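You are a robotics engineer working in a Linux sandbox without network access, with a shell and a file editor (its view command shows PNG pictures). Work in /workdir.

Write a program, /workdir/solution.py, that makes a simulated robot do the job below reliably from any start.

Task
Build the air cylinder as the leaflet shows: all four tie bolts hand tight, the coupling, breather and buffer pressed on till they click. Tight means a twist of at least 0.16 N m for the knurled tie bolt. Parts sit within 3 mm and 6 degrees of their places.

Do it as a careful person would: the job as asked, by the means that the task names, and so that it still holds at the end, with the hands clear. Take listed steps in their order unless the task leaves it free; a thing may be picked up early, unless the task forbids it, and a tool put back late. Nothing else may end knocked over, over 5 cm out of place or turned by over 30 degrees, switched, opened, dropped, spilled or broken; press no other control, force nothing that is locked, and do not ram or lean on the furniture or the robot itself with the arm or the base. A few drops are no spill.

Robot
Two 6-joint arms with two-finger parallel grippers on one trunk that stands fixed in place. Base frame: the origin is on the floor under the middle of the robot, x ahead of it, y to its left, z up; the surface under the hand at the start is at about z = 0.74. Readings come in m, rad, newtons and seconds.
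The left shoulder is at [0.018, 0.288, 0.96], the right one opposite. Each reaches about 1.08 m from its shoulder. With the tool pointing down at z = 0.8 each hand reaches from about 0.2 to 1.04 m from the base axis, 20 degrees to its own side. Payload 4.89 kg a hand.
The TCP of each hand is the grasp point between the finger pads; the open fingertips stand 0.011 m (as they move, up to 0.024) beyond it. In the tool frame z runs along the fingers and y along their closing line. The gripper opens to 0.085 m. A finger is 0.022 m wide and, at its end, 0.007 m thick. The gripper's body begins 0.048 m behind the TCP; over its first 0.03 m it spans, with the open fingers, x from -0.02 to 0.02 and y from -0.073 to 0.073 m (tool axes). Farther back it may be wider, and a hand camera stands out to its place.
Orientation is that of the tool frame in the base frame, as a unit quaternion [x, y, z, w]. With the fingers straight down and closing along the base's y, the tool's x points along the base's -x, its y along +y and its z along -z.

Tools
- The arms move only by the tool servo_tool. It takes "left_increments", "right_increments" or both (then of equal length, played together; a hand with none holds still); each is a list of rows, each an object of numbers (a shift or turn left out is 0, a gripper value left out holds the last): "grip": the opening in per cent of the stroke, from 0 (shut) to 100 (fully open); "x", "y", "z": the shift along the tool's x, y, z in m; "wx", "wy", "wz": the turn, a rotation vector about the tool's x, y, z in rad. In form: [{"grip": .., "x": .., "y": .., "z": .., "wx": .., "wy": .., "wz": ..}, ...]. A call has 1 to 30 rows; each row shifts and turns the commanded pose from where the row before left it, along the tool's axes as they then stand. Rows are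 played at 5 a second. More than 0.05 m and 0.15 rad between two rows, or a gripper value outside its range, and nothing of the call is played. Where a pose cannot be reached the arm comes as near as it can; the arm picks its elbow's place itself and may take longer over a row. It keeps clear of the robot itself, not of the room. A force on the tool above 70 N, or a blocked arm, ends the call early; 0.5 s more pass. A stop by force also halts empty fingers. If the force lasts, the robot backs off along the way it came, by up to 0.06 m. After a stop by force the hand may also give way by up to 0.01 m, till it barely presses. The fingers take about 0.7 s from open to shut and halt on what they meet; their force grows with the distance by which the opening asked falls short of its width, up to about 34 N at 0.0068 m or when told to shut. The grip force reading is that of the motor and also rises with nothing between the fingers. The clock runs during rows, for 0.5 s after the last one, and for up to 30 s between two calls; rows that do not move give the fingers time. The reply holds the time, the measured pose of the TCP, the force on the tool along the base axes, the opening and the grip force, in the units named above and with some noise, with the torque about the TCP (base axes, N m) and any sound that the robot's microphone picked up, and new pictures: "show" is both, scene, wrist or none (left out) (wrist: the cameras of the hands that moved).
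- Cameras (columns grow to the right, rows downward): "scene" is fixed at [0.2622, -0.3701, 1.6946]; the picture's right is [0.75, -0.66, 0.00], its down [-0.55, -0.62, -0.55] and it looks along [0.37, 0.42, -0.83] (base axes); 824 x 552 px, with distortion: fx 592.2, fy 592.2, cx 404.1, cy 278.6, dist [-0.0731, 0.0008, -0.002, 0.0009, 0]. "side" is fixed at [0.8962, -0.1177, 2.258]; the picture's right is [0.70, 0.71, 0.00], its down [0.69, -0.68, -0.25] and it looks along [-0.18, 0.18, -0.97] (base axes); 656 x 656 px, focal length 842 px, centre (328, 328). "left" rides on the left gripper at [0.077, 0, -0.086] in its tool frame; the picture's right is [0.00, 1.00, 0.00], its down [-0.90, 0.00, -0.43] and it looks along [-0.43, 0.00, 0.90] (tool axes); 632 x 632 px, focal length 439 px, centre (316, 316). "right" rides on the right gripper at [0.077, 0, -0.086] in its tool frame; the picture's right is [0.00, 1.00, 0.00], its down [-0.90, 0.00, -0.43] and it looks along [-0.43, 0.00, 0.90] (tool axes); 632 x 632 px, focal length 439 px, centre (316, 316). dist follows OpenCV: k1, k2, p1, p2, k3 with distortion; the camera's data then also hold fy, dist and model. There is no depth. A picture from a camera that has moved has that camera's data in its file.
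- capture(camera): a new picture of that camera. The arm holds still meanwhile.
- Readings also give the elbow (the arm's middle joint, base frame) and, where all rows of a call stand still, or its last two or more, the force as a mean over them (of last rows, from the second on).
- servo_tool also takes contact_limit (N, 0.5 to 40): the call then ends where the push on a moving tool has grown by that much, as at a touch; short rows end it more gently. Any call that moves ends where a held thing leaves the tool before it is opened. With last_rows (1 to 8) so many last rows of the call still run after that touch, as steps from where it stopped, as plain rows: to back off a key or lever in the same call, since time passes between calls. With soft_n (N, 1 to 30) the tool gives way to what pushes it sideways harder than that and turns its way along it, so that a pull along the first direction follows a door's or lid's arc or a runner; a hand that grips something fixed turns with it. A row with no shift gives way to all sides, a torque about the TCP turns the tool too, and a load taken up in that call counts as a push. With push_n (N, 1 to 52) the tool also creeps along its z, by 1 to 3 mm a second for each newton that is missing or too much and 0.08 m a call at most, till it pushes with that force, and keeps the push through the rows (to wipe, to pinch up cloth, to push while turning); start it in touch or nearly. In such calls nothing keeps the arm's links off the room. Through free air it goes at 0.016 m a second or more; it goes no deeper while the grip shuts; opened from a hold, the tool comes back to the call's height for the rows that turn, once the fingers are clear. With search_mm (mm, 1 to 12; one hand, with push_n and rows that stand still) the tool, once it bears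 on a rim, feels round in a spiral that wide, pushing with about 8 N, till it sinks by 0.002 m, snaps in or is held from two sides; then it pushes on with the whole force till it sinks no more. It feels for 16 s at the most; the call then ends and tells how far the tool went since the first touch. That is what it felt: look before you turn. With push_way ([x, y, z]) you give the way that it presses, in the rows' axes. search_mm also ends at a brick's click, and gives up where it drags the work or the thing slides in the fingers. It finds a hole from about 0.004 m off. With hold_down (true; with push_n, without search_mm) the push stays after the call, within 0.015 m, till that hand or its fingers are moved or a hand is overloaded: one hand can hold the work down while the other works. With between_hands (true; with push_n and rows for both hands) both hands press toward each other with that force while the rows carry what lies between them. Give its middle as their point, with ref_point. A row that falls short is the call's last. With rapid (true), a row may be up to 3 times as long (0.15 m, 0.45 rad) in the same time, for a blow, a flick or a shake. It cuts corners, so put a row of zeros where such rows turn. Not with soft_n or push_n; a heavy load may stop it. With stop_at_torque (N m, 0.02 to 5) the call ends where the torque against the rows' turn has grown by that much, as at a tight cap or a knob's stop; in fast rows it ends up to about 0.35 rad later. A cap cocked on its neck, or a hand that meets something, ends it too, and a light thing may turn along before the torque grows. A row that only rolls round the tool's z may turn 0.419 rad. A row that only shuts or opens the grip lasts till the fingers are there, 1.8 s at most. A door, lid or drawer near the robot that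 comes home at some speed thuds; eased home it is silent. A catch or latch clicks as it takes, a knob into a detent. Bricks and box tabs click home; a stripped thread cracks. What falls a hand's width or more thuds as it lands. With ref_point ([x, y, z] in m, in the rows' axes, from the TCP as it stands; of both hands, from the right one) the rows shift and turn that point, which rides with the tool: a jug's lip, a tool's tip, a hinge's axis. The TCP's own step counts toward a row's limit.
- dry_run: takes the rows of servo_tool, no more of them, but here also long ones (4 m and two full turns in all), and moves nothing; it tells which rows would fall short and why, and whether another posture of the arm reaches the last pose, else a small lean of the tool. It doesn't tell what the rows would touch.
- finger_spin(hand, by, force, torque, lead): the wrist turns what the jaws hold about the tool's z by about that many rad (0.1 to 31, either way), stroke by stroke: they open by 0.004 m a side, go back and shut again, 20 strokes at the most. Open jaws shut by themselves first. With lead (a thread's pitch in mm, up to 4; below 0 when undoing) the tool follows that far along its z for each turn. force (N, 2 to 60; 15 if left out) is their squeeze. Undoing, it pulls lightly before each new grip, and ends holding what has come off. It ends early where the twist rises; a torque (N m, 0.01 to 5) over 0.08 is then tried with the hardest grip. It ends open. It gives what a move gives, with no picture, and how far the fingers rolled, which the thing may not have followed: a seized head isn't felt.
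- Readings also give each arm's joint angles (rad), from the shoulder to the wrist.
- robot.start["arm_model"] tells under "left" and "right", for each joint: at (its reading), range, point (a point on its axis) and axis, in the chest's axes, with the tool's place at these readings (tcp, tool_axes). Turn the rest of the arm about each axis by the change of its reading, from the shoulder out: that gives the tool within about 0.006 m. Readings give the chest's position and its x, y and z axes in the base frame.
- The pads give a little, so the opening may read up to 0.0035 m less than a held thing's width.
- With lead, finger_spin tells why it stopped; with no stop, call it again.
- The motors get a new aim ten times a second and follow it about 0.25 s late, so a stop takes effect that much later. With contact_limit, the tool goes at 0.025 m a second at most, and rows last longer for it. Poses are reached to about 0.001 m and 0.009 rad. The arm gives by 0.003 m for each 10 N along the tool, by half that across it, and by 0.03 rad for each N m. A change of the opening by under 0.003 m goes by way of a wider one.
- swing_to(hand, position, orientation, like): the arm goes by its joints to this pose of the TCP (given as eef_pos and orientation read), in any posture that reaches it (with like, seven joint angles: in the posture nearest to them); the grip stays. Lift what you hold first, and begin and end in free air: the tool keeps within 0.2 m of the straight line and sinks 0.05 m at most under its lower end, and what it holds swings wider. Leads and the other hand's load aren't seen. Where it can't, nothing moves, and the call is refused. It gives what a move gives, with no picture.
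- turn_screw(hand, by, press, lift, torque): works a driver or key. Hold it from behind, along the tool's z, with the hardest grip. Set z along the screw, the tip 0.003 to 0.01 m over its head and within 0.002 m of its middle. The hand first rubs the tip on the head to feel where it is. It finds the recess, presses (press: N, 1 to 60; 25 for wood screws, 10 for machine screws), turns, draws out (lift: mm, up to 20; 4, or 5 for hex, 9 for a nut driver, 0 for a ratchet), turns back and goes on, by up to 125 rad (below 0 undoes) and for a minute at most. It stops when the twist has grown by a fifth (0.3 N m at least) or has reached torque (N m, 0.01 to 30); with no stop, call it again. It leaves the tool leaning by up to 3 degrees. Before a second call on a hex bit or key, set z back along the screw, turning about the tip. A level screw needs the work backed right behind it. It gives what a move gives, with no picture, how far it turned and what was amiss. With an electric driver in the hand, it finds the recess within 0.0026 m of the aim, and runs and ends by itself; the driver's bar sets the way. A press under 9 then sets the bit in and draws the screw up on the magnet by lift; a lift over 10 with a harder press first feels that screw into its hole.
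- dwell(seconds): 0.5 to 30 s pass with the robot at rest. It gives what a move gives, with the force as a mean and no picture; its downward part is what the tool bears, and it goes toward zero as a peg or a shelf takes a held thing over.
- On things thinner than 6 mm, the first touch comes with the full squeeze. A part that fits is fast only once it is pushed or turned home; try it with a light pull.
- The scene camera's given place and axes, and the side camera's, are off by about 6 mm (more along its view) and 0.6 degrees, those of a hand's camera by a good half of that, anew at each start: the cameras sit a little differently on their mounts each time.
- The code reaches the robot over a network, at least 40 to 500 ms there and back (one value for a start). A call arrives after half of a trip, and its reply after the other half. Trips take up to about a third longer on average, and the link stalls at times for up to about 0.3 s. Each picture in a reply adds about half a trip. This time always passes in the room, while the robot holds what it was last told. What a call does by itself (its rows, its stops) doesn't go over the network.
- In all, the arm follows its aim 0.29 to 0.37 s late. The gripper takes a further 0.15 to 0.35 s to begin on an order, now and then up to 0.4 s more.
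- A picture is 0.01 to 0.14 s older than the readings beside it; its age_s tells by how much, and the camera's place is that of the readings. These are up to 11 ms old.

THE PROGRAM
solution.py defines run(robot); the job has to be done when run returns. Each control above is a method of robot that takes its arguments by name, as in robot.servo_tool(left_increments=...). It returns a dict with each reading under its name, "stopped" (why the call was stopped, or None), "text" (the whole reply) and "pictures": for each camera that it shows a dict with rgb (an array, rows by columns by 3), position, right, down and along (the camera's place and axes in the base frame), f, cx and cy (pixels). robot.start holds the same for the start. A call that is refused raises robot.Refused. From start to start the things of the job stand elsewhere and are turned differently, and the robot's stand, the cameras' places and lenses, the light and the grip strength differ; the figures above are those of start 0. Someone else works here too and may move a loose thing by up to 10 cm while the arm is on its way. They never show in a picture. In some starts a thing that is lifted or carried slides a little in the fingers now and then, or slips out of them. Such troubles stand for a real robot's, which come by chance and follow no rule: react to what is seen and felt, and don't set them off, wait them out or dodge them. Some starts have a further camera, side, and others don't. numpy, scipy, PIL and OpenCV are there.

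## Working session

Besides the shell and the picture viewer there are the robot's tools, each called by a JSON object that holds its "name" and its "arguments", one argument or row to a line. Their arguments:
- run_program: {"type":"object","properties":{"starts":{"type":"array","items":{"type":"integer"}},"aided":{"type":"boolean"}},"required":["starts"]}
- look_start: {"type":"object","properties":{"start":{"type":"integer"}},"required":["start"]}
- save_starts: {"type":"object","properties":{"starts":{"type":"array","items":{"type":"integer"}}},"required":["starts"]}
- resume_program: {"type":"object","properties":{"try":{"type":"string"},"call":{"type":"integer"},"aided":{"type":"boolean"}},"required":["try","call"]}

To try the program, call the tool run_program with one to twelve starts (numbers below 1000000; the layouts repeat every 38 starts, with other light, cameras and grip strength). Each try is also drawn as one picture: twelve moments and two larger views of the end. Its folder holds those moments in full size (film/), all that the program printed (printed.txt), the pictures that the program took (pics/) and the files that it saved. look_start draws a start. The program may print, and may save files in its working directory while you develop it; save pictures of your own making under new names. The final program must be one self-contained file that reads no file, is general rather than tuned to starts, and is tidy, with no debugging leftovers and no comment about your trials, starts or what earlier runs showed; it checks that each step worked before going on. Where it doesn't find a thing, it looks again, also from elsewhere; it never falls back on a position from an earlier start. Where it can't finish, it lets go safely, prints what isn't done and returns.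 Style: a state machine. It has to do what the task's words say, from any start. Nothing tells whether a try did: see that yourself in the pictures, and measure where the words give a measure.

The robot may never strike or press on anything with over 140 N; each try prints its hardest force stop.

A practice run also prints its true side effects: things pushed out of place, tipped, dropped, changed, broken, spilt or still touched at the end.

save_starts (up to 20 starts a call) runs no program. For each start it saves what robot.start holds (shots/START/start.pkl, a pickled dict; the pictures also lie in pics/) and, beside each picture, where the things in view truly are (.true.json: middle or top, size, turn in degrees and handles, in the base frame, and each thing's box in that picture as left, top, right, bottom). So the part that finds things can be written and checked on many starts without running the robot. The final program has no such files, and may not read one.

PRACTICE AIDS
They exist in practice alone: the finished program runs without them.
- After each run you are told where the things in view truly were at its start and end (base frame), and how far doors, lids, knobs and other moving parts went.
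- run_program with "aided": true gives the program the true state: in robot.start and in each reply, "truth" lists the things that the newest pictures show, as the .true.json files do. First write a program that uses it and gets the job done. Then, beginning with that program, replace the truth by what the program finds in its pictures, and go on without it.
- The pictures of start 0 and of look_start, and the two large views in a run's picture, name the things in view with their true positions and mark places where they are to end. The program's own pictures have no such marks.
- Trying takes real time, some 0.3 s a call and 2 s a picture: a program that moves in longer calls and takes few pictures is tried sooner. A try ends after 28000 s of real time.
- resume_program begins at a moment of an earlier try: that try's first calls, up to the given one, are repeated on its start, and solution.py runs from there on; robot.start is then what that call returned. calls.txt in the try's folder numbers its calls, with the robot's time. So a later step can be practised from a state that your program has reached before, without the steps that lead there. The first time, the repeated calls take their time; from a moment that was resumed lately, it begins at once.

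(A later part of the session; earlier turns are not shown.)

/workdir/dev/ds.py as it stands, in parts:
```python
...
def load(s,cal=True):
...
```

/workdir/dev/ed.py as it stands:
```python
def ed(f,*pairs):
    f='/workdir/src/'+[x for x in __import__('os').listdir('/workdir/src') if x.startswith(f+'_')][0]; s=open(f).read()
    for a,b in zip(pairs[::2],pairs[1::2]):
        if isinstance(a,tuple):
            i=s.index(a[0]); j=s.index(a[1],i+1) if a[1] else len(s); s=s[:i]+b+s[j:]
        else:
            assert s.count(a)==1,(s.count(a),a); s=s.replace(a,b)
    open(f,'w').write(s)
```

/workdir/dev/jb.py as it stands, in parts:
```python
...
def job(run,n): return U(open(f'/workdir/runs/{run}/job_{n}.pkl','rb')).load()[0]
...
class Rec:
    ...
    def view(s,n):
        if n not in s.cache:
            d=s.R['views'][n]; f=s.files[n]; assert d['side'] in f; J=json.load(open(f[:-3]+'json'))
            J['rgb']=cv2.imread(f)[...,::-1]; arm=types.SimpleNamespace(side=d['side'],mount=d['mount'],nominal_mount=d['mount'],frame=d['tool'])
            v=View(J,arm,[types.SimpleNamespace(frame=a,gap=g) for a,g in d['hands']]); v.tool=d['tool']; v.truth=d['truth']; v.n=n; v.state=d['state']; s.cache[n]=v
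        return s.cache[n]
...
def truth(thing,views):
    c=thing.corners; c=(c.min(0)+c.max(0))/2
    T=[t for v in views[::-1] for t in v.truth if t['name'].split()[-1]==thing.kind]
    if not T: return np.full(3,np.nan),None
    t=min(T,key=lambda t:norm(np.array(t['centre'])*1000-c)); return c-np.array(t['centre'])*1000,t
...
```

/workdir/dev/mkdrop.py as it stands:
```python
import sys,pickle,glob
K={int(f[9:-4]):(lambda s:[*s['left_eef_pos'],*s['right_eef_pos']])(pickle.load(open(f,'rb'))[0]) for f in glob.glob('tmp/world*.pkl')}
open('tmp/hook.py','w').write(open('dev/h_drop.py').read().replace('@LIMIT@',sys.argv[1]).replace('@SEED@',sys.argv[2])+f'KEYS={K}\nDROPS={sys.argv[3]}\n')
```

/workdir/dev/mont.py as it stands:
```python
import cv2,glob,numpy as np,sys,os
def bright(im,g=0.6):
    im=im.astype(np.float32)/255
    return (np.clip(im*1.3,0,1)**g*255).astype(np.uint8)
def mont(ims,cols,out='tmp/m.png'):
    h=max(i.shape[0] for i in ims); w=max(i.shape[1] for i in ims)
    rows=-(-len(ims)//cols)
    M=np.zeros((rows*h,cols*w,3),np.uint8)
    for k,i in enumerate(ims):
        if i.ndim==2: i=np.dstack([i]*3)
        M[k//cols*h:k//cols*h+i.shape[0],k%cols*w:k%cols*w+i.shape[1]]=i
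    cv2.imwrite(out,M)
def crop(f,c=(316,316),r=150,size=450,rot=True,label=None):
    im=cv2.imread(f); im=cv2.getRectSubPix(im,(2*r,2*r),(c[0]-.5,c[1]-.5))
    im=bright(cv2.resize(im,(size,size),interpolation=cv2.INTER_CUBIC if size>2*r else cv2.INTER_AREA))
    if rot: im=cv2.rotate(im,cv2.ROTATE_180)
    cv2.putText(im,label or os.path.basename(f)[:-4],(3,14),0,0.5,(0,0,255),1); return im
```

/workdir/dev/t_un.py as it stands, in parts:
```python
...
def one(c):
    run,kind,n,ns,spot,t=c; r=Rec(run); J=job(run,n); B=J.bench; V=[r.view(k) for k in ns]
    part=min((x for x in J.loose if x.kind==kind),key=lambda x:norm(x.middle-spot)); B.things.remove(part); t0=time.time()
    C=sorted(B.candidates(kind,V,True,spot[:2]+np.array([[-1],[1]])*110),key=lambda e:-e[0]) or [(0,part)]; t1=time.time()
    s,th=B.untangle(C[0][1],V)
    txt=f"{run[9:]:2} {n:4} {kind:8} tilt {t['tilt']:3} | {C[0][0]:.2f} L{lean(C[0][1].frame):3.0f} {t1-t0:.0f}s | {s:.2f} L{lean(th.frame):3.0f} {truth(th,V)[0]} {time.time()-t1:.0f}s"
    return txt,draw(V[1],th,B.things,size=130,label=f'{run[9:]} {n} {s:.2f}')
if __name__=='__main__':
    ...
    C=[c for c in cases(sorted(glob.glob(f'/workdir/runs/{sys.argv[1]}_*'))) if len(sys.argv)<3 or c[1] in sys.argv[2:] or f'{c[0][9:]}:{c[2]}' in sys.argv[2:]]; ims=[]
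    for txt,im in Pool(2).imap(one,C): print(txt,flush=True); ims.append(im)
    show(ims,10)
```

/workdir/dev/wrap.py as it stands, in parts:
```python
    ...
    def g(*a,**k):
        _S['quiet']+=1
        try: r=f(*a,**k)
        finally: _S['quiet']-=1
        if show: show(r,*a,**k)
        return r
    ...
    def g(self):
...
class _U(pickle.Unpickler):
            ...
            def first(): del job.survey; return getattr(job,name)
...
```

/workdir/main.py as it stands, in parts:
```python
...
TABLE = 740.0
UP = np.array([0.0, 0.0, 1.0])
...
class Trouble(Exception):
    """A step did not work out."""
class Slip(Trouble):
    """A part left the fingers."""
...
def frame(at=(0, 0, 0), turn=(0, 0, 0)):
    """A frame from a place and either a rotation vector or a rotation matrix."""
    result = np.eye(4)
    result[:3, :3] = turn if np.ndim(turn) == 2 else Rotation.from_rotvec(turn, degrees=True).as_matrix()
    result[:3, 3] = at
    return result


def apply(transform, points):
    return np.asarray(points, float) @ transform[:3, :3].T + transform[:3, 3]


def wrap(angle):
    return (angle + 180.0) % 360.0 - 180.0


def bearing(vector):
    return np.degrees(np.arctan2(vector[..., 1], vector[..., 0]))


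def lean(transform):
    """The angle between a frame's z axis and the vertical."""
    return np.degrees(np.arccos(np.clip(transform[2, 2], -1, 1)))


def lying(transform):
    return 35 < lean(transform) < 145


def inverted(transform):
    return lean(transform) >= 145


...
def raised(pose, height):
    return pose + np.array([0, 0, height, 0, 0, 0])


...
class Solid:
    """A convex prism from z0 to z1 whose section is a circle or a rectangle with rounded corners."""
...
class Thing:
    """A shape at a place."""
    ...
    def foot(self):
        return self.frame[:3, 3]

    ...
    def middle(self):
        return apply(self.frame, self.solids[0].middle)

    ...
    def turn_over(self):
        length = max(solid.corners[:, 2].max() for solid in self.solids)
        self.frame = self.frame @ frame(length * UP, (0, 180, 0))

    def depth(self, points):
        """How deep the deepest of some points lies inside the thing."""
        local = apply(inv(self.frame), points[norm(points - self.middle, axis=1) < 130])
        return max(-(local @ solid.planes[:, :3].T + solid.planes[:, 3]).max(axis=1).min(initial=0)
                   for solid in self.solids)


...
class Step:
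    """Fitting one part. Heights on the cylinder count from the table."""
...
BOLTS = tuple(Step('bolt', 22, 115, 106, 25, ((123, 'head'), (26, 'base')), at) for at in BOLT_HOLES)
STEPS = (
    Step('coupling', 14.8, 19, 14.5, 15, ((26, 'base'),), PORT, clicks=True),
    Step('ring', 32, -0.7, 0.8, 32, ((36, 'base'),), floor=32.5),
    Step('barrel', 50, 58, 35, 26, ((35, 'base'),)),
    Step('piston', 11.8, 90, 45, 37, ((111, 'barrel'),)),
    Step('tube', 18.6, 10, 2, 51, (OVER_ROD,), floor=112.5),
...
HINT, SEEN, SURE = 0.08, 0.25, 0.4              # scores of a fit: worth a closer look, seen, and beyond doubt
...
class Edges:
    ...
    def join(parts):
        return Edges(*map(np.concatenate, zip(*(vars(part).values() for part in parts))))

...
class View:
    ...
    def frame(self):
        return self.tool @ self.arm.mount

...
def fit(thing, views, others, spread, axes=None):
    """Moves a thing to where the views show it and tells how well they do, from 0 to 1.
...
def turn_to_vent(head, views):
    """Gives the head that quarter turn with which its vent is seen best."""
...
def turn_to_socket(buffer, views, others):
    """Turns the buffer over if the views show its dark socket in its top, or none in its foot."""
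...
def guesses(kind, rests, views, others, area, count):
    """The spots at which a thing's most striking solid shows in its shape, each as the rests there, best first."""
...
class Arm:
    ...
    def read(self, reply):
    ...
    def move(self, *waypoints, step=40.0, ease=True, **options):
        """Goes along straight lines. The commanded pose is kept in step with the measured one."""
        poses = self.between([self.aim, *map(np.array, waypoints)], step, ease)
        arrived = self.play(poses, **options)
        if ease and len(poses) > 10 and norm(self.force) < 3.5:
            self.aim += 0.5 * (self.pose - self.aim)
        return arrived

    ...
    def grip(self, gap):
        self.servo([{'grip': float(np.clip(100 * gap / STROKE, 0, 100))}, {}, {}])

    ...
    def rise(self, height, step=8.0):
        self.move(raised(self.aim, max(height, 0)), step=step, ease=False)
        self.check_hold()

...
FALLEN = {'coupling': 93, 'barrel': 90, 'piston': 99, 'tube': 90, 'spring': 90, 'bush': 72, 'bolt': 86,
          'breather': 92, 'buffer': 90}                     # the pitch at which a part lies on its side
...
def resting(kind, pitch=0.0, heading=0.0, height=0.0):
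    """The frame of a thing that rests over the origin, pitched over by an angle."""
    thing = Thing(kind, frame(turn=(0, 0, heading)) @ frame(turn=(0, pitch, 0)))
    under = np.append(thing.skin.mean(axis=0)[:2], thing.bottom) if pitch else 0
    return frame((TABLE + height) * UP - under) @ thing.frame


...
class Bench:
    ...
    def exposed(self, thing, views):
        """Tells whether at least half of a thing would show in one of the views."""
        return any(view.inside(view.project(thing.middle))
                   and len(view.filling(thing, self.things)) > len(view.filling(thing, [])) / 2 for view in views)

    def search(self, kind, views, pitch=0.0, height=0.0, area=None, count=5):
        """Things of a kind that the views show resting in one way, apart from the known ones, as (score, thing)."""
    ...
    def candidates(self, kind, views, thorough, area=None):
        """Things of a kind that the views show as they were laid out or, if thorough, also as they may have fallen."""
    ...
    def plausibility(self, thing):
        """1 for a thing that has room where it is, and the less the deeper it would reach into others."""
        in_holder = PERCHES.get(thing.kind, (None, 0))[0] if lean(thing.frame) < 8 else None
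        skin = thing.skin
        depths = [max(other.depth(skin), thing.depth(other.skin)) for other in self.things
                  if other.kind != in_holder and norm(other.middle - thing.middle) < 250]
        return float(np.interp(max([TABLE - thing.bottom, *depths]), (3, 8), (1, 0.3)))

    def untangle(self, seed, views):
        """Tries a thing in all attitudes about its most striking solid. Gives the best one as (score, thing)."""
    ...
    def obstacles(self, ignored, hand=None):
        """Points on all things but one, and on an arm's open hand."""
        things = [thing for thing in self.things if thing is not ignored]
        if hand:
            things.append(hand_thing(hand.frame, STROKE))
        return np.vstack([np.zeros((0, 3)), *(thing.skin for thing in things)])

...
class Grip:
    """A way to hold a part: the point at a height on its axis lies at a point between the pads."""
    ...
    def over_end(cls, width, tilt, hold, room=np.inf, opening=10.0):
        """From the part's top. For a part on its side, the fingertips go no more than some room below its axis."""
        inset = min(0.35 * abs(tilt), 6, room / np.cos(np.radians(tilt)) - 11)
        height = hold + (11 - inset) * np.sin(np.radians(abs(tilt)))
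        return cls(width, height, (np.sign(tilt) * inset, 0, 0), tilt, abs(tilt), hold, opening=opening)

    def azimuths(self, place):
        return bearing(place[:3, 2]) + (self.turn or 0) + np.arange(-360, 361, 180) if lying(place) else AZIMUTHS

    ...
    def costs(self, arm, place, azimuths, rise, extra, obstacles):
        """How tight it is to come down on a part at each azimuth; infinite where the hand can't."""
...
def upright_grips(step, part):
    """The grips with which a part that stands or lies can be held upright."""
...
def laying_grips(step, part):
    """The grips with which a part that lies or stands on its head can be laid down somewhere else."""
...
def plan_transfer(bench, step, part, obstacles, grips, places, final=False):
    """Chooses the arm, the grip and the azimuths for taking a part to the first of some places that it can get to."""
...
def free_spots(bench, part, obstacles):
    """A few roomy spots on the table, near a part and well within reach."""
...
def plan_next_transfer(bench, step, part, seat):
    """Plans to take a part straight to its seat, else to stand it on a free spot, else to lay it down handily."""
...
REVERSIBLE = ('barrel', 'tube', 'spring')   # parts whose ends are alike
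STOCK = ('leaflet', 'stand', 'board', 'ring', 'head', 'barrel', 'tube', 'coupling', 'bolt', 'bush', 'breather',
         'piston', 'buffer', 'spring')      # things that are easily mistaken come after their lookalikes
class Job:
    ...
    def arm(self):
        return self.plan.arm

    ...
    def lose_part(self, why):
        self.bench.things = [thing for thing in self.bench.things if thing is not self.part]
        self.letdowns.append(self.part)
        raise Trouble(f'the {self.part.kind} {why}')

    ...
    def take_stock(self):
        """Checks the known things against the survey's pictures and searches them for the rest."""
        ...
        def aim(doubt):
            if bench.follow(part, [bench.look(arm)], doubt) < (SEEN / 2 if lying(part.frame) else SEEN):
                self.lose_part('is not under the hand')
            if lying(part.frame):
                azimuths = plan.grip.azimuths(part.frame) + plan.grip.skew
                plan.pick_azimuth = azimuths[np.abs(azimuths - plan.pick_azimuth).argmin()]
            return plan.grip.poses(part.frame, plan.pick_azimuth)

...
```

```bash
cd /workdir/dev && cat > e_tmp.py <<'EOF'
from ed import ed
ed('b',"Solid('wood', 0, 18, (30, 120), 3)","Solid('wood', 0, 16.3, (30, 120), 3)",
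"Step('breather', 14.8, 17, 11.5,","Step('breather', 14.8, 17, 2.5,")
ed('c',
'''    def filling(self, thing, others):
        """How well the pixels that should show a thing have its colours."""''',
'''    def filling(self, thing, others, ignored='any'):
        """How well the pixels that should show a thing have its colours, one paint aside."""''',
"if solid.paint not in ('any', 'polished')])","if solid.paint not in ('any', ignored)])",
("def filling(thing, views, others):","def best_step"),
'''def filling(thing, views, others, ignored='any'):
    return np.concatenate([view.filling(thing, others, ignored) for view in views] + [[0]]).mean()


''',
"np.sqrt(filling(thing, views, others)))","np.sqrt(filling(thing, views, others, 'polished')))",
'''"""The spots at which a thing's most striking solid shows in its shape, each as the rests there, best first."""''',
'''"""The spots at which a thing's most striking solid shows: how strongly, and the rests there, best first."""''',
"found.append([frame((*spot - apply(rest, solid.middle)[:2], 0)) @ rest for rest in ranked])",
"found.append((value, [frame((*spot - apply(rest, solid.middle)[:2], 0)) @ rest for rest in ranked]))")
ed('e',
"        for frames in guesses(","        for strength, frames in guesses(",
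"            found.append((max(scores), things[np.argmax(scores)]))",
"""            best = things[np.argmax(scores)]
            found.append((max(max(scores) * self.plausibility(best), SEEN * strength), best))""",
("        found = [(score * self.plausibility(thing), thing)","    def plausibility"),
'''        return [(score, thing) for score, thing in found if score < SEEN or self.exposed(thing, views)]

''',
'''        skin = thing.skin
        depths = [max(other.depth(skin), thing.depth(other.skin)) for other in self.things
                  if other.kind != in_holder and norm(other.middle - thing.middle) < 250]
        return float(np.interp(max([TABLE - thing.bottom, *depths]), (3, 8), (1, 0.3)))
''','''        skin = thing.skin
        depths = [max(other.depth(skin), thing.depth(other.skin)) for other in self.things
                  if other.kind != in_holder and norm(other.middle - thing.middle) < 250]
        return float(np.interp(max([TABLE - thing.bottom, *depths]), (3, 7), (1, 0.3)))
''',
("    def untangle(","    def obstacles("),
'''    def untangle(self, score, seed, views):
        """Tries a candidate in all attitudes about its most striking solid, and gives any that is clearly better."""
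        length = norm(seed.corners - seed.middle, axis=1).max()
        count = int(np.clip(length ** 2 / 50, 50, 300))
        turns = [(137.5 * i, np.degrees(np.arccos(1 - (2 * i + 1) / count)), 37 * i) for i in range(count)]
        things = [Thing(seed.kind, frame(seed.middle, turn) @ frame(-seed.solids[0].middle))
                  for turn in Rotation.from_euler('ZYZ', turns, degrees=True).as_matrix() if score < SURE or length < 60]
        found = [(0, thing) for thing in (Thing(seed.kind, seed.frame), *things) if thing.bottom > TABLE - 35]
        near = [other for other in self.things if norm(other.middle - seed.middle) < 250]
        for doubt, keep in ((4, 8), (2.5, 3), (1, 1)):
            spread = np.repeat((doubt, 20 * doubt / np.sqrt(count)), 3)
            found = [(fit(thing, views, near, spread, frame(thing.middle)) * self.plausibility(thing), thing)
                     for _, thing in found]
            found = sorted(found, key=lambda entry: -entry[0])[:keep]
        merit, best = found[0]
        best.frame = frame(max(0, TABLE - best.bottom) * UP) @ best.frame
        return (merit, best) if merit > score + 0.06 else (score, seed)

''',
'''        self.area = np.array([[540.0, -500.0], [1250.0, 500.0]])
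''','''        self.area = np.array([[540.0, -500.0], [1250.0, 500.0]])
        self.failed_grips = []
''',
("    hold = max(step.hold, 1.2) if","def laying_grips"),
'''    hold = max(step.hold, 0.7) if part.foot[2] < TABLE + 22 else step.hold
    return [Grip.over_end(step.width, tilt, hold, opening=16) for tilt in range(0, 56, 5)] + [
        Grip.over_end(step.width, tilt, hold, opening=6).worse(50) for tilt in range(0, 46, 15)]


''',
'''        return cls(width, height, (np.sign(tilt) * inset, 0, 0), tilt, abs(tilt), hold, opening=opening)
''','''        awkwardness = abs(tilt) * (3 if 0 < hold < 1 else 1)
        return cls(width, height, (np.sign(tilt) * inset, 0, 0), tilt, awkwardness, hold, opening=opening)

    def worse(self, awkwardness):
        return replace(self, awkwardness=self.awkwardness + awkwardness)

    def like(self, other):
        return (self.width, self.turn) == (other.width, other.turn) and abs(self.tilt - other.tilt) < 10
''',
"if room > 2.5 and not (roll and turn):","if room > 3 + 3 * abs(sine) and not (roll and turn):",
"awkwardness = abs(tilt) + turn / 4 + 2 * abs(roll) + 2 * abs(skew)","awkwardness = abs(tilt) + turn / 4 + 2 * abs(roll) + 2 * abs(skew) + 6 * max(0, 6 - room)",
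'''    options = list(itertools.product(sorted(grips,''','''    grips = [grip.worse(25 * sum(map(grip.like, bench.failed_grips))) for grip in grips]
    options = list(itertools.product(sorted(grips,''')
ed('f',
"REVERSIBLE = ('barrel', 'tube', 'spring')   # parts whose ends are alike","REVERSIBLE = ('barrel', 'tube', 'spring', 'ring', 'buffer')     # parts whose ends have the same outline",
"            found = bench.search('base', views, count=3)\n            bench.things, self","            found = [entry for entry in bench.search('base', views, count=3) if entry[0] > SEEN]\n            bench.things, self",
'''        if not found:
            raise Trouble('the base is not in sight')
        base = found''','''        if not found or found[0][0] < SEEN:
            raise Trouble('the base is not in sight')
        base = found''',
("    def enlist(","    def lose_part"),
'''    def likeliest(self, kind, views, thorough, area=None):
        """The candidates for a kind of thing, best first. Spots that have let the hand down count for less."""
        def merit(entry):
            score, thing = entry
            letdowns = sum(old.kind == kind and norm(old.middle - thing.middle) < 20 for old in self.letdowns)
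            return score * (0.9 if score > SURE else 0.6) ** letdowns * (0.87 if lying(thing.frame) else 1)

        return sorted(self.bench.candidates(kind, views, thorough, area), key=merit, reverse=True)

    def enlist(self, kind, least):
        """Searches the survey's pictures for the missing things of a kind and adds them to the bench."""
        def missing():
            return sum(thing.kind == kind for thing in self.bench.things) < (len(BOLTS) if kind == 'bolt' else 1)

        chosen = []
        for score, thing in self.likeliest(kind, self.views, any(self.setbacks.values())) if missing() else ():
            if score > least and missing() and all(norm(thing.middle - other.middle) > 18 for other in chosen):
                chosen.append(thing)
                self.bench.things.append(thing)

''',
("        for kind in STOCK:\n            missing","        return self.choose"),
'''        for kind in STOCK:
            self.enlist(kind, SEEN)
        if self.step:
            self.enlist(self.step.kind, HINT)
''',
("            found = self.enlist(kind, 1, views","    # ---- states: moving"),
'''            found = self.likeliest(kind, views, True, spot[:2] + np.array([[-100], [100]])) + [(0, self.part)]
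            score, part = bench.untangle(*found[0], views)
            if score < SURE:
                score, part = bench.untangle(score, part, views)
            if score < SEEN:
                self.lose_part('is no longer where it was')
            self.part = part
            bench.things.append(part)
            if norm(part.middle - spot) > 40:
                self.setbacks[self.step] += 1
                return self.choose
        if kind in REVERSIBLE and (self.part.frame[0, 2] > 0 if lying(self.part.frame) else inverted(self.part.frame)):
            self.part.turn_over()
        if kind == 'head':
            turn_to_vent(self.part, views)
        elif kind == 'buffer':
            turn_to_socket(self.part, views, bench.things)
        return self.approach

''',
'''        pose = aim(2.5)
''','''        pose = aim(2.5)
        bench.failed_grips.append(plan.grip)
''',
'''        arm.rise(50 if part.kind == 'bolt' else 12, step=4)
''','''        arm.rise(50 if part.kind == 'bolt' and not lying(part.frame) else 12, step=4)
        bench.failed_grips.clear()
        if lying(part.frame) and norm((part.skin - self.base.foot)[:, :2], axis=1).min() < 65:
            outward = (arm.aim[:3] - self.base.foot) * (1, 1, 0)
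            arm.move(raised(arm.aim, 10) + np.r_[35 * outward / norm(outward), 0, 0, 0], step=4, contact_limit=4)
''')
EOF
python e_tmp.py; cat ../src/*.py > ../main.py
sed -i "s/s,th=B.untangle(C\[0\]\[1\],V)/s,th=B.untangle(*C[0],V); s,th=B.untangle(s,th,V) if s<SURE else (s,th)/; s/return txt,draw(V\[1\],th,B.things,size=130,label=f'{run\[9:\]} {n} {s:.2f}')/return txt,[draw(v,th,B.things,size=int(os.environ.get('Z',130)),label=f'{run[9:]} {n} {s:.2f}') for v in (V if 'Z' in os.environ else V[1:2])]/; s/ims.append(im)/ims+=im/; s/show(ims,10)/show(ims,3 if 'Z' in os.environ else 10)/" t_un.py
Z=300 timeout 400 python t_un.py 021 16:765 16:806
```

```text
16  765 bolt     tilt  73 | 0.19 L 86 18s | 0.53 L 73 [4.3 2.  4.5] 58s
16  806 bolt     tilt 110 | 0.12 L 87 6s | 0.36 L110 [-3.2 -2.3 -3.8] 85s
```

View /workdir/tmp/m.png

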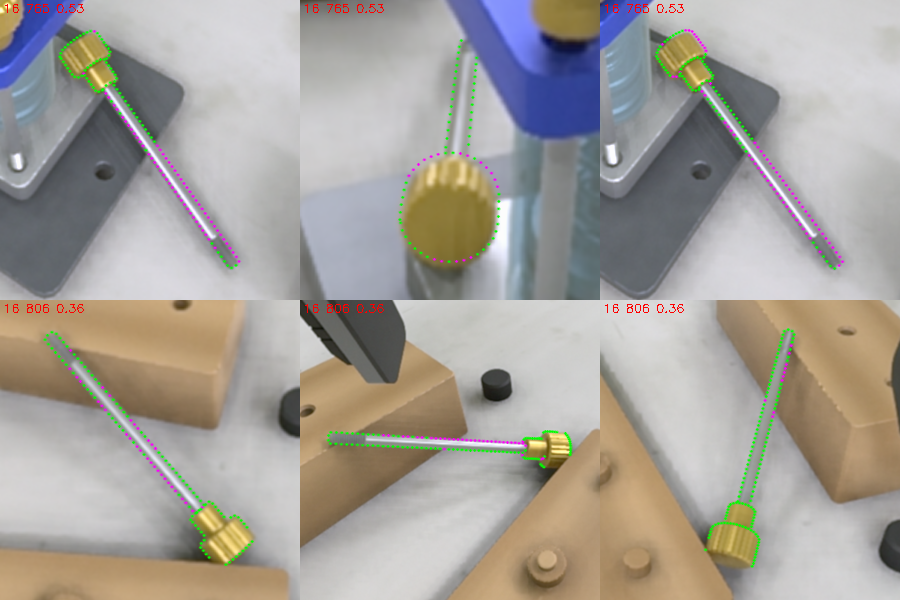

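```bash
cd /workdir/dev && cat > e_tmp.py <<'EOF'
from ed import ed
ed('f',
'''        pose = aim(2.5)
        bench.failed_grips.append(plan.grip)
''','''        def give_up(why):
            bench.failed_grips.append(plan.grip)
            self.lose_part(why)

        pose = aim(2.5)
''',
"self.lose_part('is blocked')","give_up('is blocked')",
"self.lose_part('is not between the fingers')","give_up('is not between the fingers')",
"        bench.failed_grips.clear()\n","",
'''        arm.held, self.part.frame = None, self.seat
''','''        arm.held, self.part.frame = None, self.seat
        self.bench.failed_grips.clear()
''')
EOF
python e_tmp.py; cat ../src/*.py > ../main.py
sed -i "s/^def job(run,n): .*/def job(run,n):\n    J=U(open(f'\/workdir\/runs\/{run}\/job_{n}.pkl','rb')).load()[0]; vars(J.bench).setdefault('failed_grips',[]); return J/" jb.py
cat > t_sv.py <<'EOF'
from jb import *
import time,re
# t_sv.py 021 [start:call ...] : redo the stock-taking of surveys that led nowhere
def cases(runs):
    out=[]
    for d in runs:
        run=os.path.basename(d); log=open(d+'/log.txt').read(); jobs=sorted(int(f.split('_')[-1][:-4]) for f in glob.glob(d+'/job_*.pkl')); k=0
        for m in re.finditer(r'^SURVEY (\w+) #(\d+).*?^TAKE_STOCK \w+ #(\d+).*?(^APPROACH|TROUBLE[^\n]*)',log,re.M|re.S):
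            k=k+1 if 'TROUBLE' in m[4] else 0
            if (f'{run[9:]}:{m[3]}' in sys.argv[2:]) if sys.argv[2:] else k in(1,2): out.append((run,m[1],max(j for j in jobs if j<=int(m[2])),int(m[2]),int(m[3])))
    return out
def one(c):
    run,kind,n,a,b=c; r=Rec(run); J=job(run,n); J.views=V=[r.view(k) for k in r.R['views'] if a<k<=b]; t0=time.time(); J.letdowns=[]; old=list(J.bench.things)
    J.take_stock()
    return f'{run[9:]}:{b} {kind} '+'; '.join(f'{t.kind} {t.middle.round()} L{lean(t.frame):.0f} err {norm(truth(t,V)[0]):.0f} tilt {(truth(t,V)[1] or {}).get("tilt")}' for t in J.loose if t not in old and (t.kind==kind or not norm(truth(t,V)[0])<3))+f' {time.time()-t0:.0f}s'
if __name__=='__main__':
    from multiprocessing import Pool
    for t in Pool(2).imap(one,cases(sorted(glob.glob(f'/workdir/runs/{sys.argv[1]}_*')))): print(t,flush=True)
EOF
timeout 575 python t_sv.py 021
```

```text
10:721 bolt bolt [730.  29. 751.] L86 err 92 tilt 86 52s
13:160 barrel barrel [717. 287. 782.] L0 err 9 tilt 13 68s
13:193 barrel barrel [728. 276. 792.] L0 err 10 tilt 13 30s
16:724 bolt bolt [ 707. -335.  768.] L87 err 7 tilt 110; bolt [835.  20. 777.] L86 err 52 tilt 0 57s
16:765 bolt bolt [836.  21. 777.] L86 err 16 tilt 73; bolt [ 712. -336.  751.] L85 err 43 tilt 110 48s
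19:840 bolt bolt [982. -63. 751.] L84 err 4 tilt 86 27s
24:709 bolt bolt [784.  97. 761.] L85 err 14 tilt 86 24s
24:750 bolt bolt [785.  97. 761.] L86 err 15 tilt 86 46s
3:156 barrel barrel [823. 276. 782.] L0 err 1 tilt 0 38s
7:247 piston piston [720. 114. 772.] L96 err 99 tilt 99 138s
7:280 piston piston [738. 121. 752.] L0 err 63 tilt 99 134s
9:613 bolt bolt [740. -66. 751.] L87 err 86 tilt 86 32s
```

```bash
cd /workdir/dev && python - <<'EOF'
s=open('t_un.py').read()
s=s.replace("    return txt,[","""    if 'P' in os.environ:
        J.step=next(x for x in STEPS if x not in J.built); B.things.append(th); p=plan_next_transfer(B,J.step,th,J.seat)
        txt+=' NO PLAN' if not p else f' | {p.arm.side} w{p.grip.width} h{p.grip.height:.0f} tilt {p.grip.tilt} turn {p.grip.turn} roll {p.grip.roll} skew {p.grip.skew} az {p.pick_azimuth:.0f} final {p.final} L{lean(p.goal):.0f}'
    return txt,[""")
open('t_un.py','w').write(s)
EOF
P=1 timeout 570 python t_un.py 021 16:765 16:806 13:193 24:709 19:747 7:313 10:835 0:308 3:464 2:171
```

```text
0   308 bush     tilt  73 | 0.39 L180 17s | 0.73 L 74 [-0.8  1.2  1.7] 10s | left w25 h12 tilt 15 turn 0 roll 0 skew 25 az 14 final False L72
10  835 breather tilt  92 | 0.50 L 92 9s | 0.50 L 92 [ 1.4 -0.9 -0.1] 11s | right w14.8 h10 tilt 35 turn None roll 0.0 skew 0.0 az -64 final False L0
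13  193 barrel   tilt  13 | 0.20 L  0 13s | 0.73 L 13 [-0.1 -0.5  0.1] 9s | left w50 h58 tilt 0 turn None roll 0.0 skew 0.0 az -10 final True L0
16  765 bolt     tilt  73 | 0.19 L 86 19s | 0.53 L 73 [4.3 2.  4.5] 57s NO PLAN
16  806 bolt     tilt 110 | 0.12 L 87 8s | 0.36 L110 [-3.2 -2.3 -3.8] 98s NO PLAN
19  747 bolt     tilt  86 | 0.49 L 86 8s | 0.49 L 86 [1.4 0.5 3.8] 1s | right w22 h124 tilt 42 turn 0 roll 0 skew 0 az 81 final False L86
2   171 ring     tilt   0 | 0.70 L  0 2s | 0.80 L  2 [ 0.3  0.1 -1. ] 4s | right w32 h2 tilt 5 turn None roll 0.0 skew 0.0 az 10 final True L0
24  709 bolt     tilt  86 | 0.23 L 87 15s | 0.48 L 87 [ 0.8 -2.1  4.3] 58s | left w5.6 h55 tilt 15 turn 0 roll 0 skew 0 az -12 final False L86
3   464 bush     tilt  73 | 0.39 L  0 15s | 0.73 L 74 [-1.   1.7  1.7] 11s | right w25 h9 tilt 35 turn None roll 0.0 skew 0.0 az 152 final False L0
7   313 piston   tilt  99 | 0.53 L 98 24s | 0.53 L 98 [ 4.5 -1.9  7.9] 0s | left w11.8 h40 tilt 0 turn 0 roll 0 skew 0 az -85 final False L99
```

```bash
cd /workdir/dev && cat > e_tmp.py <<'EOF'
from ed import ed
ed('e',"        turn = wrap(bearing(place[:3, 1]) - bearing(part.frame[:3, 1]))","""        axis = 2 if lying(place) else 1
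        turn = wrap(bearing(place[:3, axis]) - bearing(part.frame[:3, axis]))""")
EOF
python e_tmp.py; cat ../src/*.py > ../main.py
sed -i "s/^    if 'P' in os.environ:/    pickle.dump((th.kind,th.frame,[(x.kind,x.frame) for x in J.loose]),open(f'..\/tmp\/un_{run}_{n}.pkl','wb'))\n&/" t_un.py
P=1 timeout 570 python t_un.py 021 16:765 16:806
cat > t_pl.py <<'EOF'
from jb import *
run,n=sys.argv[1],int(sys.argv[2]); J=job(run,n); B=J.bench; k,f,L=pickle.load(open(f'../tmp/un_{run}_{n}.pkl','rb')); th=Thing(k,f)
B.things=[t for t in B.things if t not in J.loose]+[Thing(*x) for x in L]; step=next(x for x in STEPS if x not in J.built); ob=B.obstacles(th)
print([(t.kind,t.middle.round().tolist()) for t in J.loose if norm(t.middle-th.middle)<150],th.foot,th.middle)
for name,G in(('up',upright_grips(step,th)),('lay',laying_grips(step,th))):
    ok=[(g.width,round(g.height),g.tilt,g.roll,g.skew,a.side) for g in G for a in B.arms if np.isfinite(g.costs(a,th.frame,g.azimuths(th.frame)+g.skew,65,g.opening,ob)).any()]
    print(name,len(G),len(ok),ok[:6])
for s in free_spots(B,th,ob): print(s[:2,3],[h for h in (110, -110, 70, -70, 140, -140, 180, 40, -40) for l in [Thing(k,s@resting(k,FALLEN[k],h))] if plan_transfer(B,step,l,ob,upright_grips(step,l),[J.seat],True)])
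EOF
python t_pl.py 021_start16 806
```

```text
16  765 bolt     tilt  73 | 0.19 L 86 19s | 0.53 L 73 [4.3 2.  4.5] 59s NO PLAN
16  806 bolt     tilt 110 | 0.12 L 87 7s | 0.36 L110 [-3.2 -2.3 -3.8] 98s NO PLAN
[('board', [664.0, -247.0, 748.0]), ('buffer', [786.0, -363.0, 748.0]), ('bolt', [712.0, -337.0, 752.0])] [ 781.9 -246.4  793.9] [ 712.1 -336.1  752.3]
up 9 0 []
lay 132 120 [(5.6, 88, 0, 0, 0, 'right'), (5.6, 88, 0, 0, 25, 'right'), (5.6, 88, 0, 15, 0, 'right'), (5.6, 88, 0, 15, 25, 'right'), (5.6, 88, 0, 15, -25, 'right'), (5.6, 88, 0, -15, 0, 'right')]
[653.   59.3] [110, -110, 70, -70, 140, -140, 180]
[ 900. -400.] [110, 70, 140, -140, 180]
[653. 163.] [110, -110, 70, 140, -140, 180, 40]
[711.1 207.4] [110, -110, 70, 140, -140, 180, 40]
[900.  207.4] [110, 70, 140, 180]
[783.8 222.2] [110, 70, 140, -140, 180, 40, -40]
[653.  251.9] [110, -110, 70, -70, 140, -140, 180, 40, -40]
[841.9 266.7] [110, 70, 140, -140, 180, 40]
```

```bash
cd /workdir/dev && cat > e_tmp.py <<'EOF'
from ed import ed
ed('f',"            if score > least and missing() and all(norm(thing.middle - other.middle) > 18 for other in chosen):",
"""            apart = all(norm(thing.middle - other.middle) > 18 for other in chosen)
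            if score > (SEEN if chosen else least) and apart and missing():""")
EOF
python e_tmp.py; cat ../src/*.py > ../main.py; python t_pl.py 021_start16 765 | head -4; cd ..; cat dev/h_drop.py
```

```text
[] [796.6 -86.  742.6] [836.2  22.4 778.9]
up 9 0 []
lay 150 48 [(5.6, 88, 30, 0, 0, 'left'), (5.6, 88, 30, 0, 0, 'right'), (5.6, 88, 30, 0, 25, 'right'), (5.6, 88, 30, 15, 0, 'right'), (5.6, 88, 30, 15, 25, 'right'), (5.6, 88, 30, -15, 25, 'left')]
[655. 163.] [110, -110, 70, 140, -140, 180, 40]

PLANS=[[0,1,4,8,13],[2,5,7,10,12],[0,3,6,11,13],[4,7,9,12,13]]
def HOOK(job):
    global PATIENCE,LIMIT
    PATIENCE=7; LIMIT=@LIMIT@
    key=round(job.robot.start['left_eef_pos'][0]*1e4)+round(job.robot.start['right_eef_pos'][1]*1e4)*7
    near=min(KEYS,key=lambda k:norm(np.array(KEYS[k])-[*job.robot.start['left_eef_pos'],*job.robot.start['right_eef_pos']]))
    todo=set(DROPS.get(near,[])); R=np.random.default_rng(abs(key)+@SEED@); _log('hook',near,todo)
    job.tight=True
    tr=Bench.travel
    def travel(self,arm,goal,ease=True):
        if arm.held and job.plan.final and STEPS.index(job.step) in todo:
            todo.remove(STEPS.index(job.step))
            P=arm.between([arm.aim,*self.route(arm,np.array(goal,float),26)],26)
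            far=np.flatnonzero(norm((P-goal)[:,:2],axis=1)>95); last=max(far[-1] if len(far) else 3,3)
            k=int(R.integers(max(3,last-4),last+1)); F=tool_frame(P[:k+1]); M=inv(F[:-1])@F[1:]
            rows=[dict(zip(('x','y','z','wx','wy','wz'),r)) for r in np.hstack([M[:,:3,3]/1000,Rotation.from_matrix(M[:,:3,:3]).as_rotvec()]).tolist()]
            rows[-2]['grip']=(arm.gap+6)/.85
            if len(rows)>25: arm.servo(rows[:-20]); rows=rows[-20:]
            arm.servo(rows); arm.aim=P[k].copy(); _log('DROP',job.step.kind,(tool_frame(P[k])@arm.in_hand)[:3,3])
            arm.move(raised(arm.aim,30),step=10,ease=False); arm.grip(0); arm.check_hold()
        tr(self,arm,goal,ease)
    Bench.travel=travel
```

```bash
cd /workdir/dev && cat > e_tmp.py <<'EOF'
from ed import ed
ed('e',"        room = min(apply(part.frame, (0, 0, height))[2] - part.bottom - 1.3, 11)\n",
"        room = min(11, *(apply(thing.frame, (0, 0, height))[2] - thing.bottom - 1.3 for thing in (part, laid)))\n",
"    grips = []\n    for hold, tilt","    grips, laid = [], Thing(step.kind, resting(step.kind, FALLEN[step.kind]))\n    for hold, tilt",
"    if transfer is None and lean(part.frame) > 35:","    if transfer is None and lean(part.frame) > 35 and step.kind in FALLEN:")
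EOF
python e_tmp.py; cd ..; cat src/*.py > main.py
cat > dev/slips.py <<'EOF'
import re,glob,sys
for d in sorted(glob.glob(f'/workdir/runs/{sys.argv[1]}_*')):
    L=open(d+'/log.txt').read().split('\n'); st=plan=grip=last=''; drop=False
    for l in L:
        if re.match('[A-Z_]+ \w+ #',l): st=l; drop=False
        elif l.startswith('DROP'): drop=True
        elif l.startswith('   plan'): plan=l[8:]
        elif l.startswith('   #'):
            last=re.sub(r' +',' ',l)
            if '{}' in l and st.startswith('GRASP') and 'left the' not in l: grip=re.search(r'gap [\d.]+',l)[0]
        elif 'Slip(' in l and not drop: print(d[23:],st,'|',plan[:26],grip,'|',last[:100])
EOF
python dev/slips.py 021
```

```text
0 CARRY bush #272 t=658 | right 5 0 20  gap 24.8 |  #273 r {} [905.1 -18.4 808.2 2.1 4.9 -0.1] F [ 0.6 -1. -0.4] T-0.02 gap 0.0 stopped in row 5 (right
10 GRASP bolt #611 t=1561 | right 25 10 0  gap 21.9 |  #622 r {} [ 849.6 -305.1 923. 9.9 25. -0.1] F [-0.4 -0.2 0. ] T0.01 gap 0.0 stopped in row 11 (righ
10 SET_DOWN breather #1011 t=2648 | right 40 109 20 RELAY [703 gap 14.7 |  #1019 r {'contact_limit': 3} [687.2 -4.9 787.6 20. 41.2 0.1] F [-0.2 0.7 -0.2] T-0.01 gap 0.1 stopp
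16 CARRY bolt #406 t=981 | right 15 50 20  gap 21.5 |  #407 r {} [929. -10. 896.6 30.9 14.8 0.1] F [ 0.7 0.2 -0.4] T-0.01 gap 0.0 stopped in row 13 (right
19 SET_DOWN bush #360 t=1036 | right 215 80 -70 RELAY [70 gap 17.9 |  #362 r {} [710.5 -25.3 841.5 -69.4 -57.1 0.2] F [-0.8 -0.1 -0.2] T-0.06 gap 0.0 heard: thud stopped
19 GRASP bolt #996 t=3020 | right 30 111 -30  gap 21.5 |  #1004 r {} [684.1 46.6 802.9 110.1 -54.8 -0.3] F [ 0. 0.9 -0.9] T-0.03 gap 0.0 stopped in row 13 (r
2 CARRY spring #469 t=1134 | left 20 -10 -20  gap 28.7 |  #470 l {} [834.6 28.2 896.5 -15.9 20.1 -0.3] F [ 0.5 0.3 -1.8] T0.04 gap 0.0 stopped in row 16 (lef
2 CARRY bush #581 t=1400 | right 0 10 20  gap 24.6 |  #582 r {} [ 767.6 -201.4 841.9 15.1 -0.2 0.1] F [-0.1 -0.8 -0.1] T-0.00 gap 0.3 stopped in row 12 (
2 GRASP bolt #758 t=1841 | right 0 30 20  gap 22.0 |  #766 r {} [ 937.4 -377.7 933.8 29.9 0. 0.1] F [-0.3 -0.1 -0.3] T0.01 gap 0.0 stopped in row 13 (rig
24 CARRY ring #144 t=377 | left 10 -90 -20  gap 31.6 |  #145 l {} [770.4 139.6 821.6 -47.2 9.9 0.1] F [-0.1 -0.5 0.5] T0.02 gap 0.0 stopped in row 12 (left
24 GRASP bolt #537 t=1269 | left 10 -50 30  gap 21.9 |  #548 l {} [863.7 -35.5 936.4 -50.3 9.5 -0.1] F [ 0.3 -0.4 -0.6] T-0.02 gap 0.0 stopped in row 13 (l
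9 CARRY spring #208 t=544 | left 20 -10 -20  gap 29.2 |  #209 l {} [819.2 143.8 824. -14. 20.1 0.1] F [-0.6 0.3 0.5] T0.01 gap 0.0 stopped in row 11 (left h
9 CARRY spring #308 t=849 | left 20 -10 -20  gap 29.3 |  #309 l {} [856.9 113.6 821.1 -14.9 19.8 0. ] F [-0.5 0.5 0.1] T-0.02 gap 0.1 stopped in row 11 (lef
9 CARRY bolt #577 t=1540 | right 10 0 30  gap 22.2 |  #579 r {} [ 815.3 -115.9 1002.3 29.5 0.3 -0.1] F [-0.9 0.2 -1.2] T0.01 gap 0.1 stopped in row 8 (ri
9 GRASP bolt #654 t=1770 | right 30 89 -20  gap 21.6 |  #665 r {} [738.9 -54.4 794.9 89.6 -56.3 0.4] F [ 0.3 -0.4 -0.4] T-0.03 gap 0.3 stopped in row 10 (r/workdir/dev/slips.py:5: SyntaxWarning: invalid escape sequence '\w'
  if re.match('[A-Z_]+ \w+ #',l): st=l; drop=False
```

```bash
cd /workdir && sed -i "s/re.match('\[A-Z_\]/re.match(r'[A-Z_]/" dev/slips.py; sed -i 's/PATIENCE=7/PATIENCE=9/' dev/h_drop.py; timeout 500 python dev/t_dry.py one 0 2>&1 | tail -3; python dev/mkdrop.py 3300 11 '{2:PLANS[1],3:PLANS[0],7:PLANS[2],10:[0,7,12,13],13:[2,4,5,8,10],16:[3,6,9,12],19:[0,7,8,12,13],24:[2,3,11]}' && HOOK=tmp/hook.py ./mk
```

```text
buffer [12, 16, 16, 16, 38, 60, 83, 105, 127, 149, 171, 171, 171, 171, 171, 171, 171, 171, 171, 171, 171, 171, 171, 171, 171]
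The air cylinder is built.
0 coup:l0 ring:r0 barr:l0 pist:l0 tube:l0 spri:l0 head:l0 bush:r5 bolt:r15 bolt:r0 bolt:r10 bolt:r5 brea:r0 buff:l0 rows 2350 [] 23s
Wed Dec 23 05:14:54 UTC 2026
```

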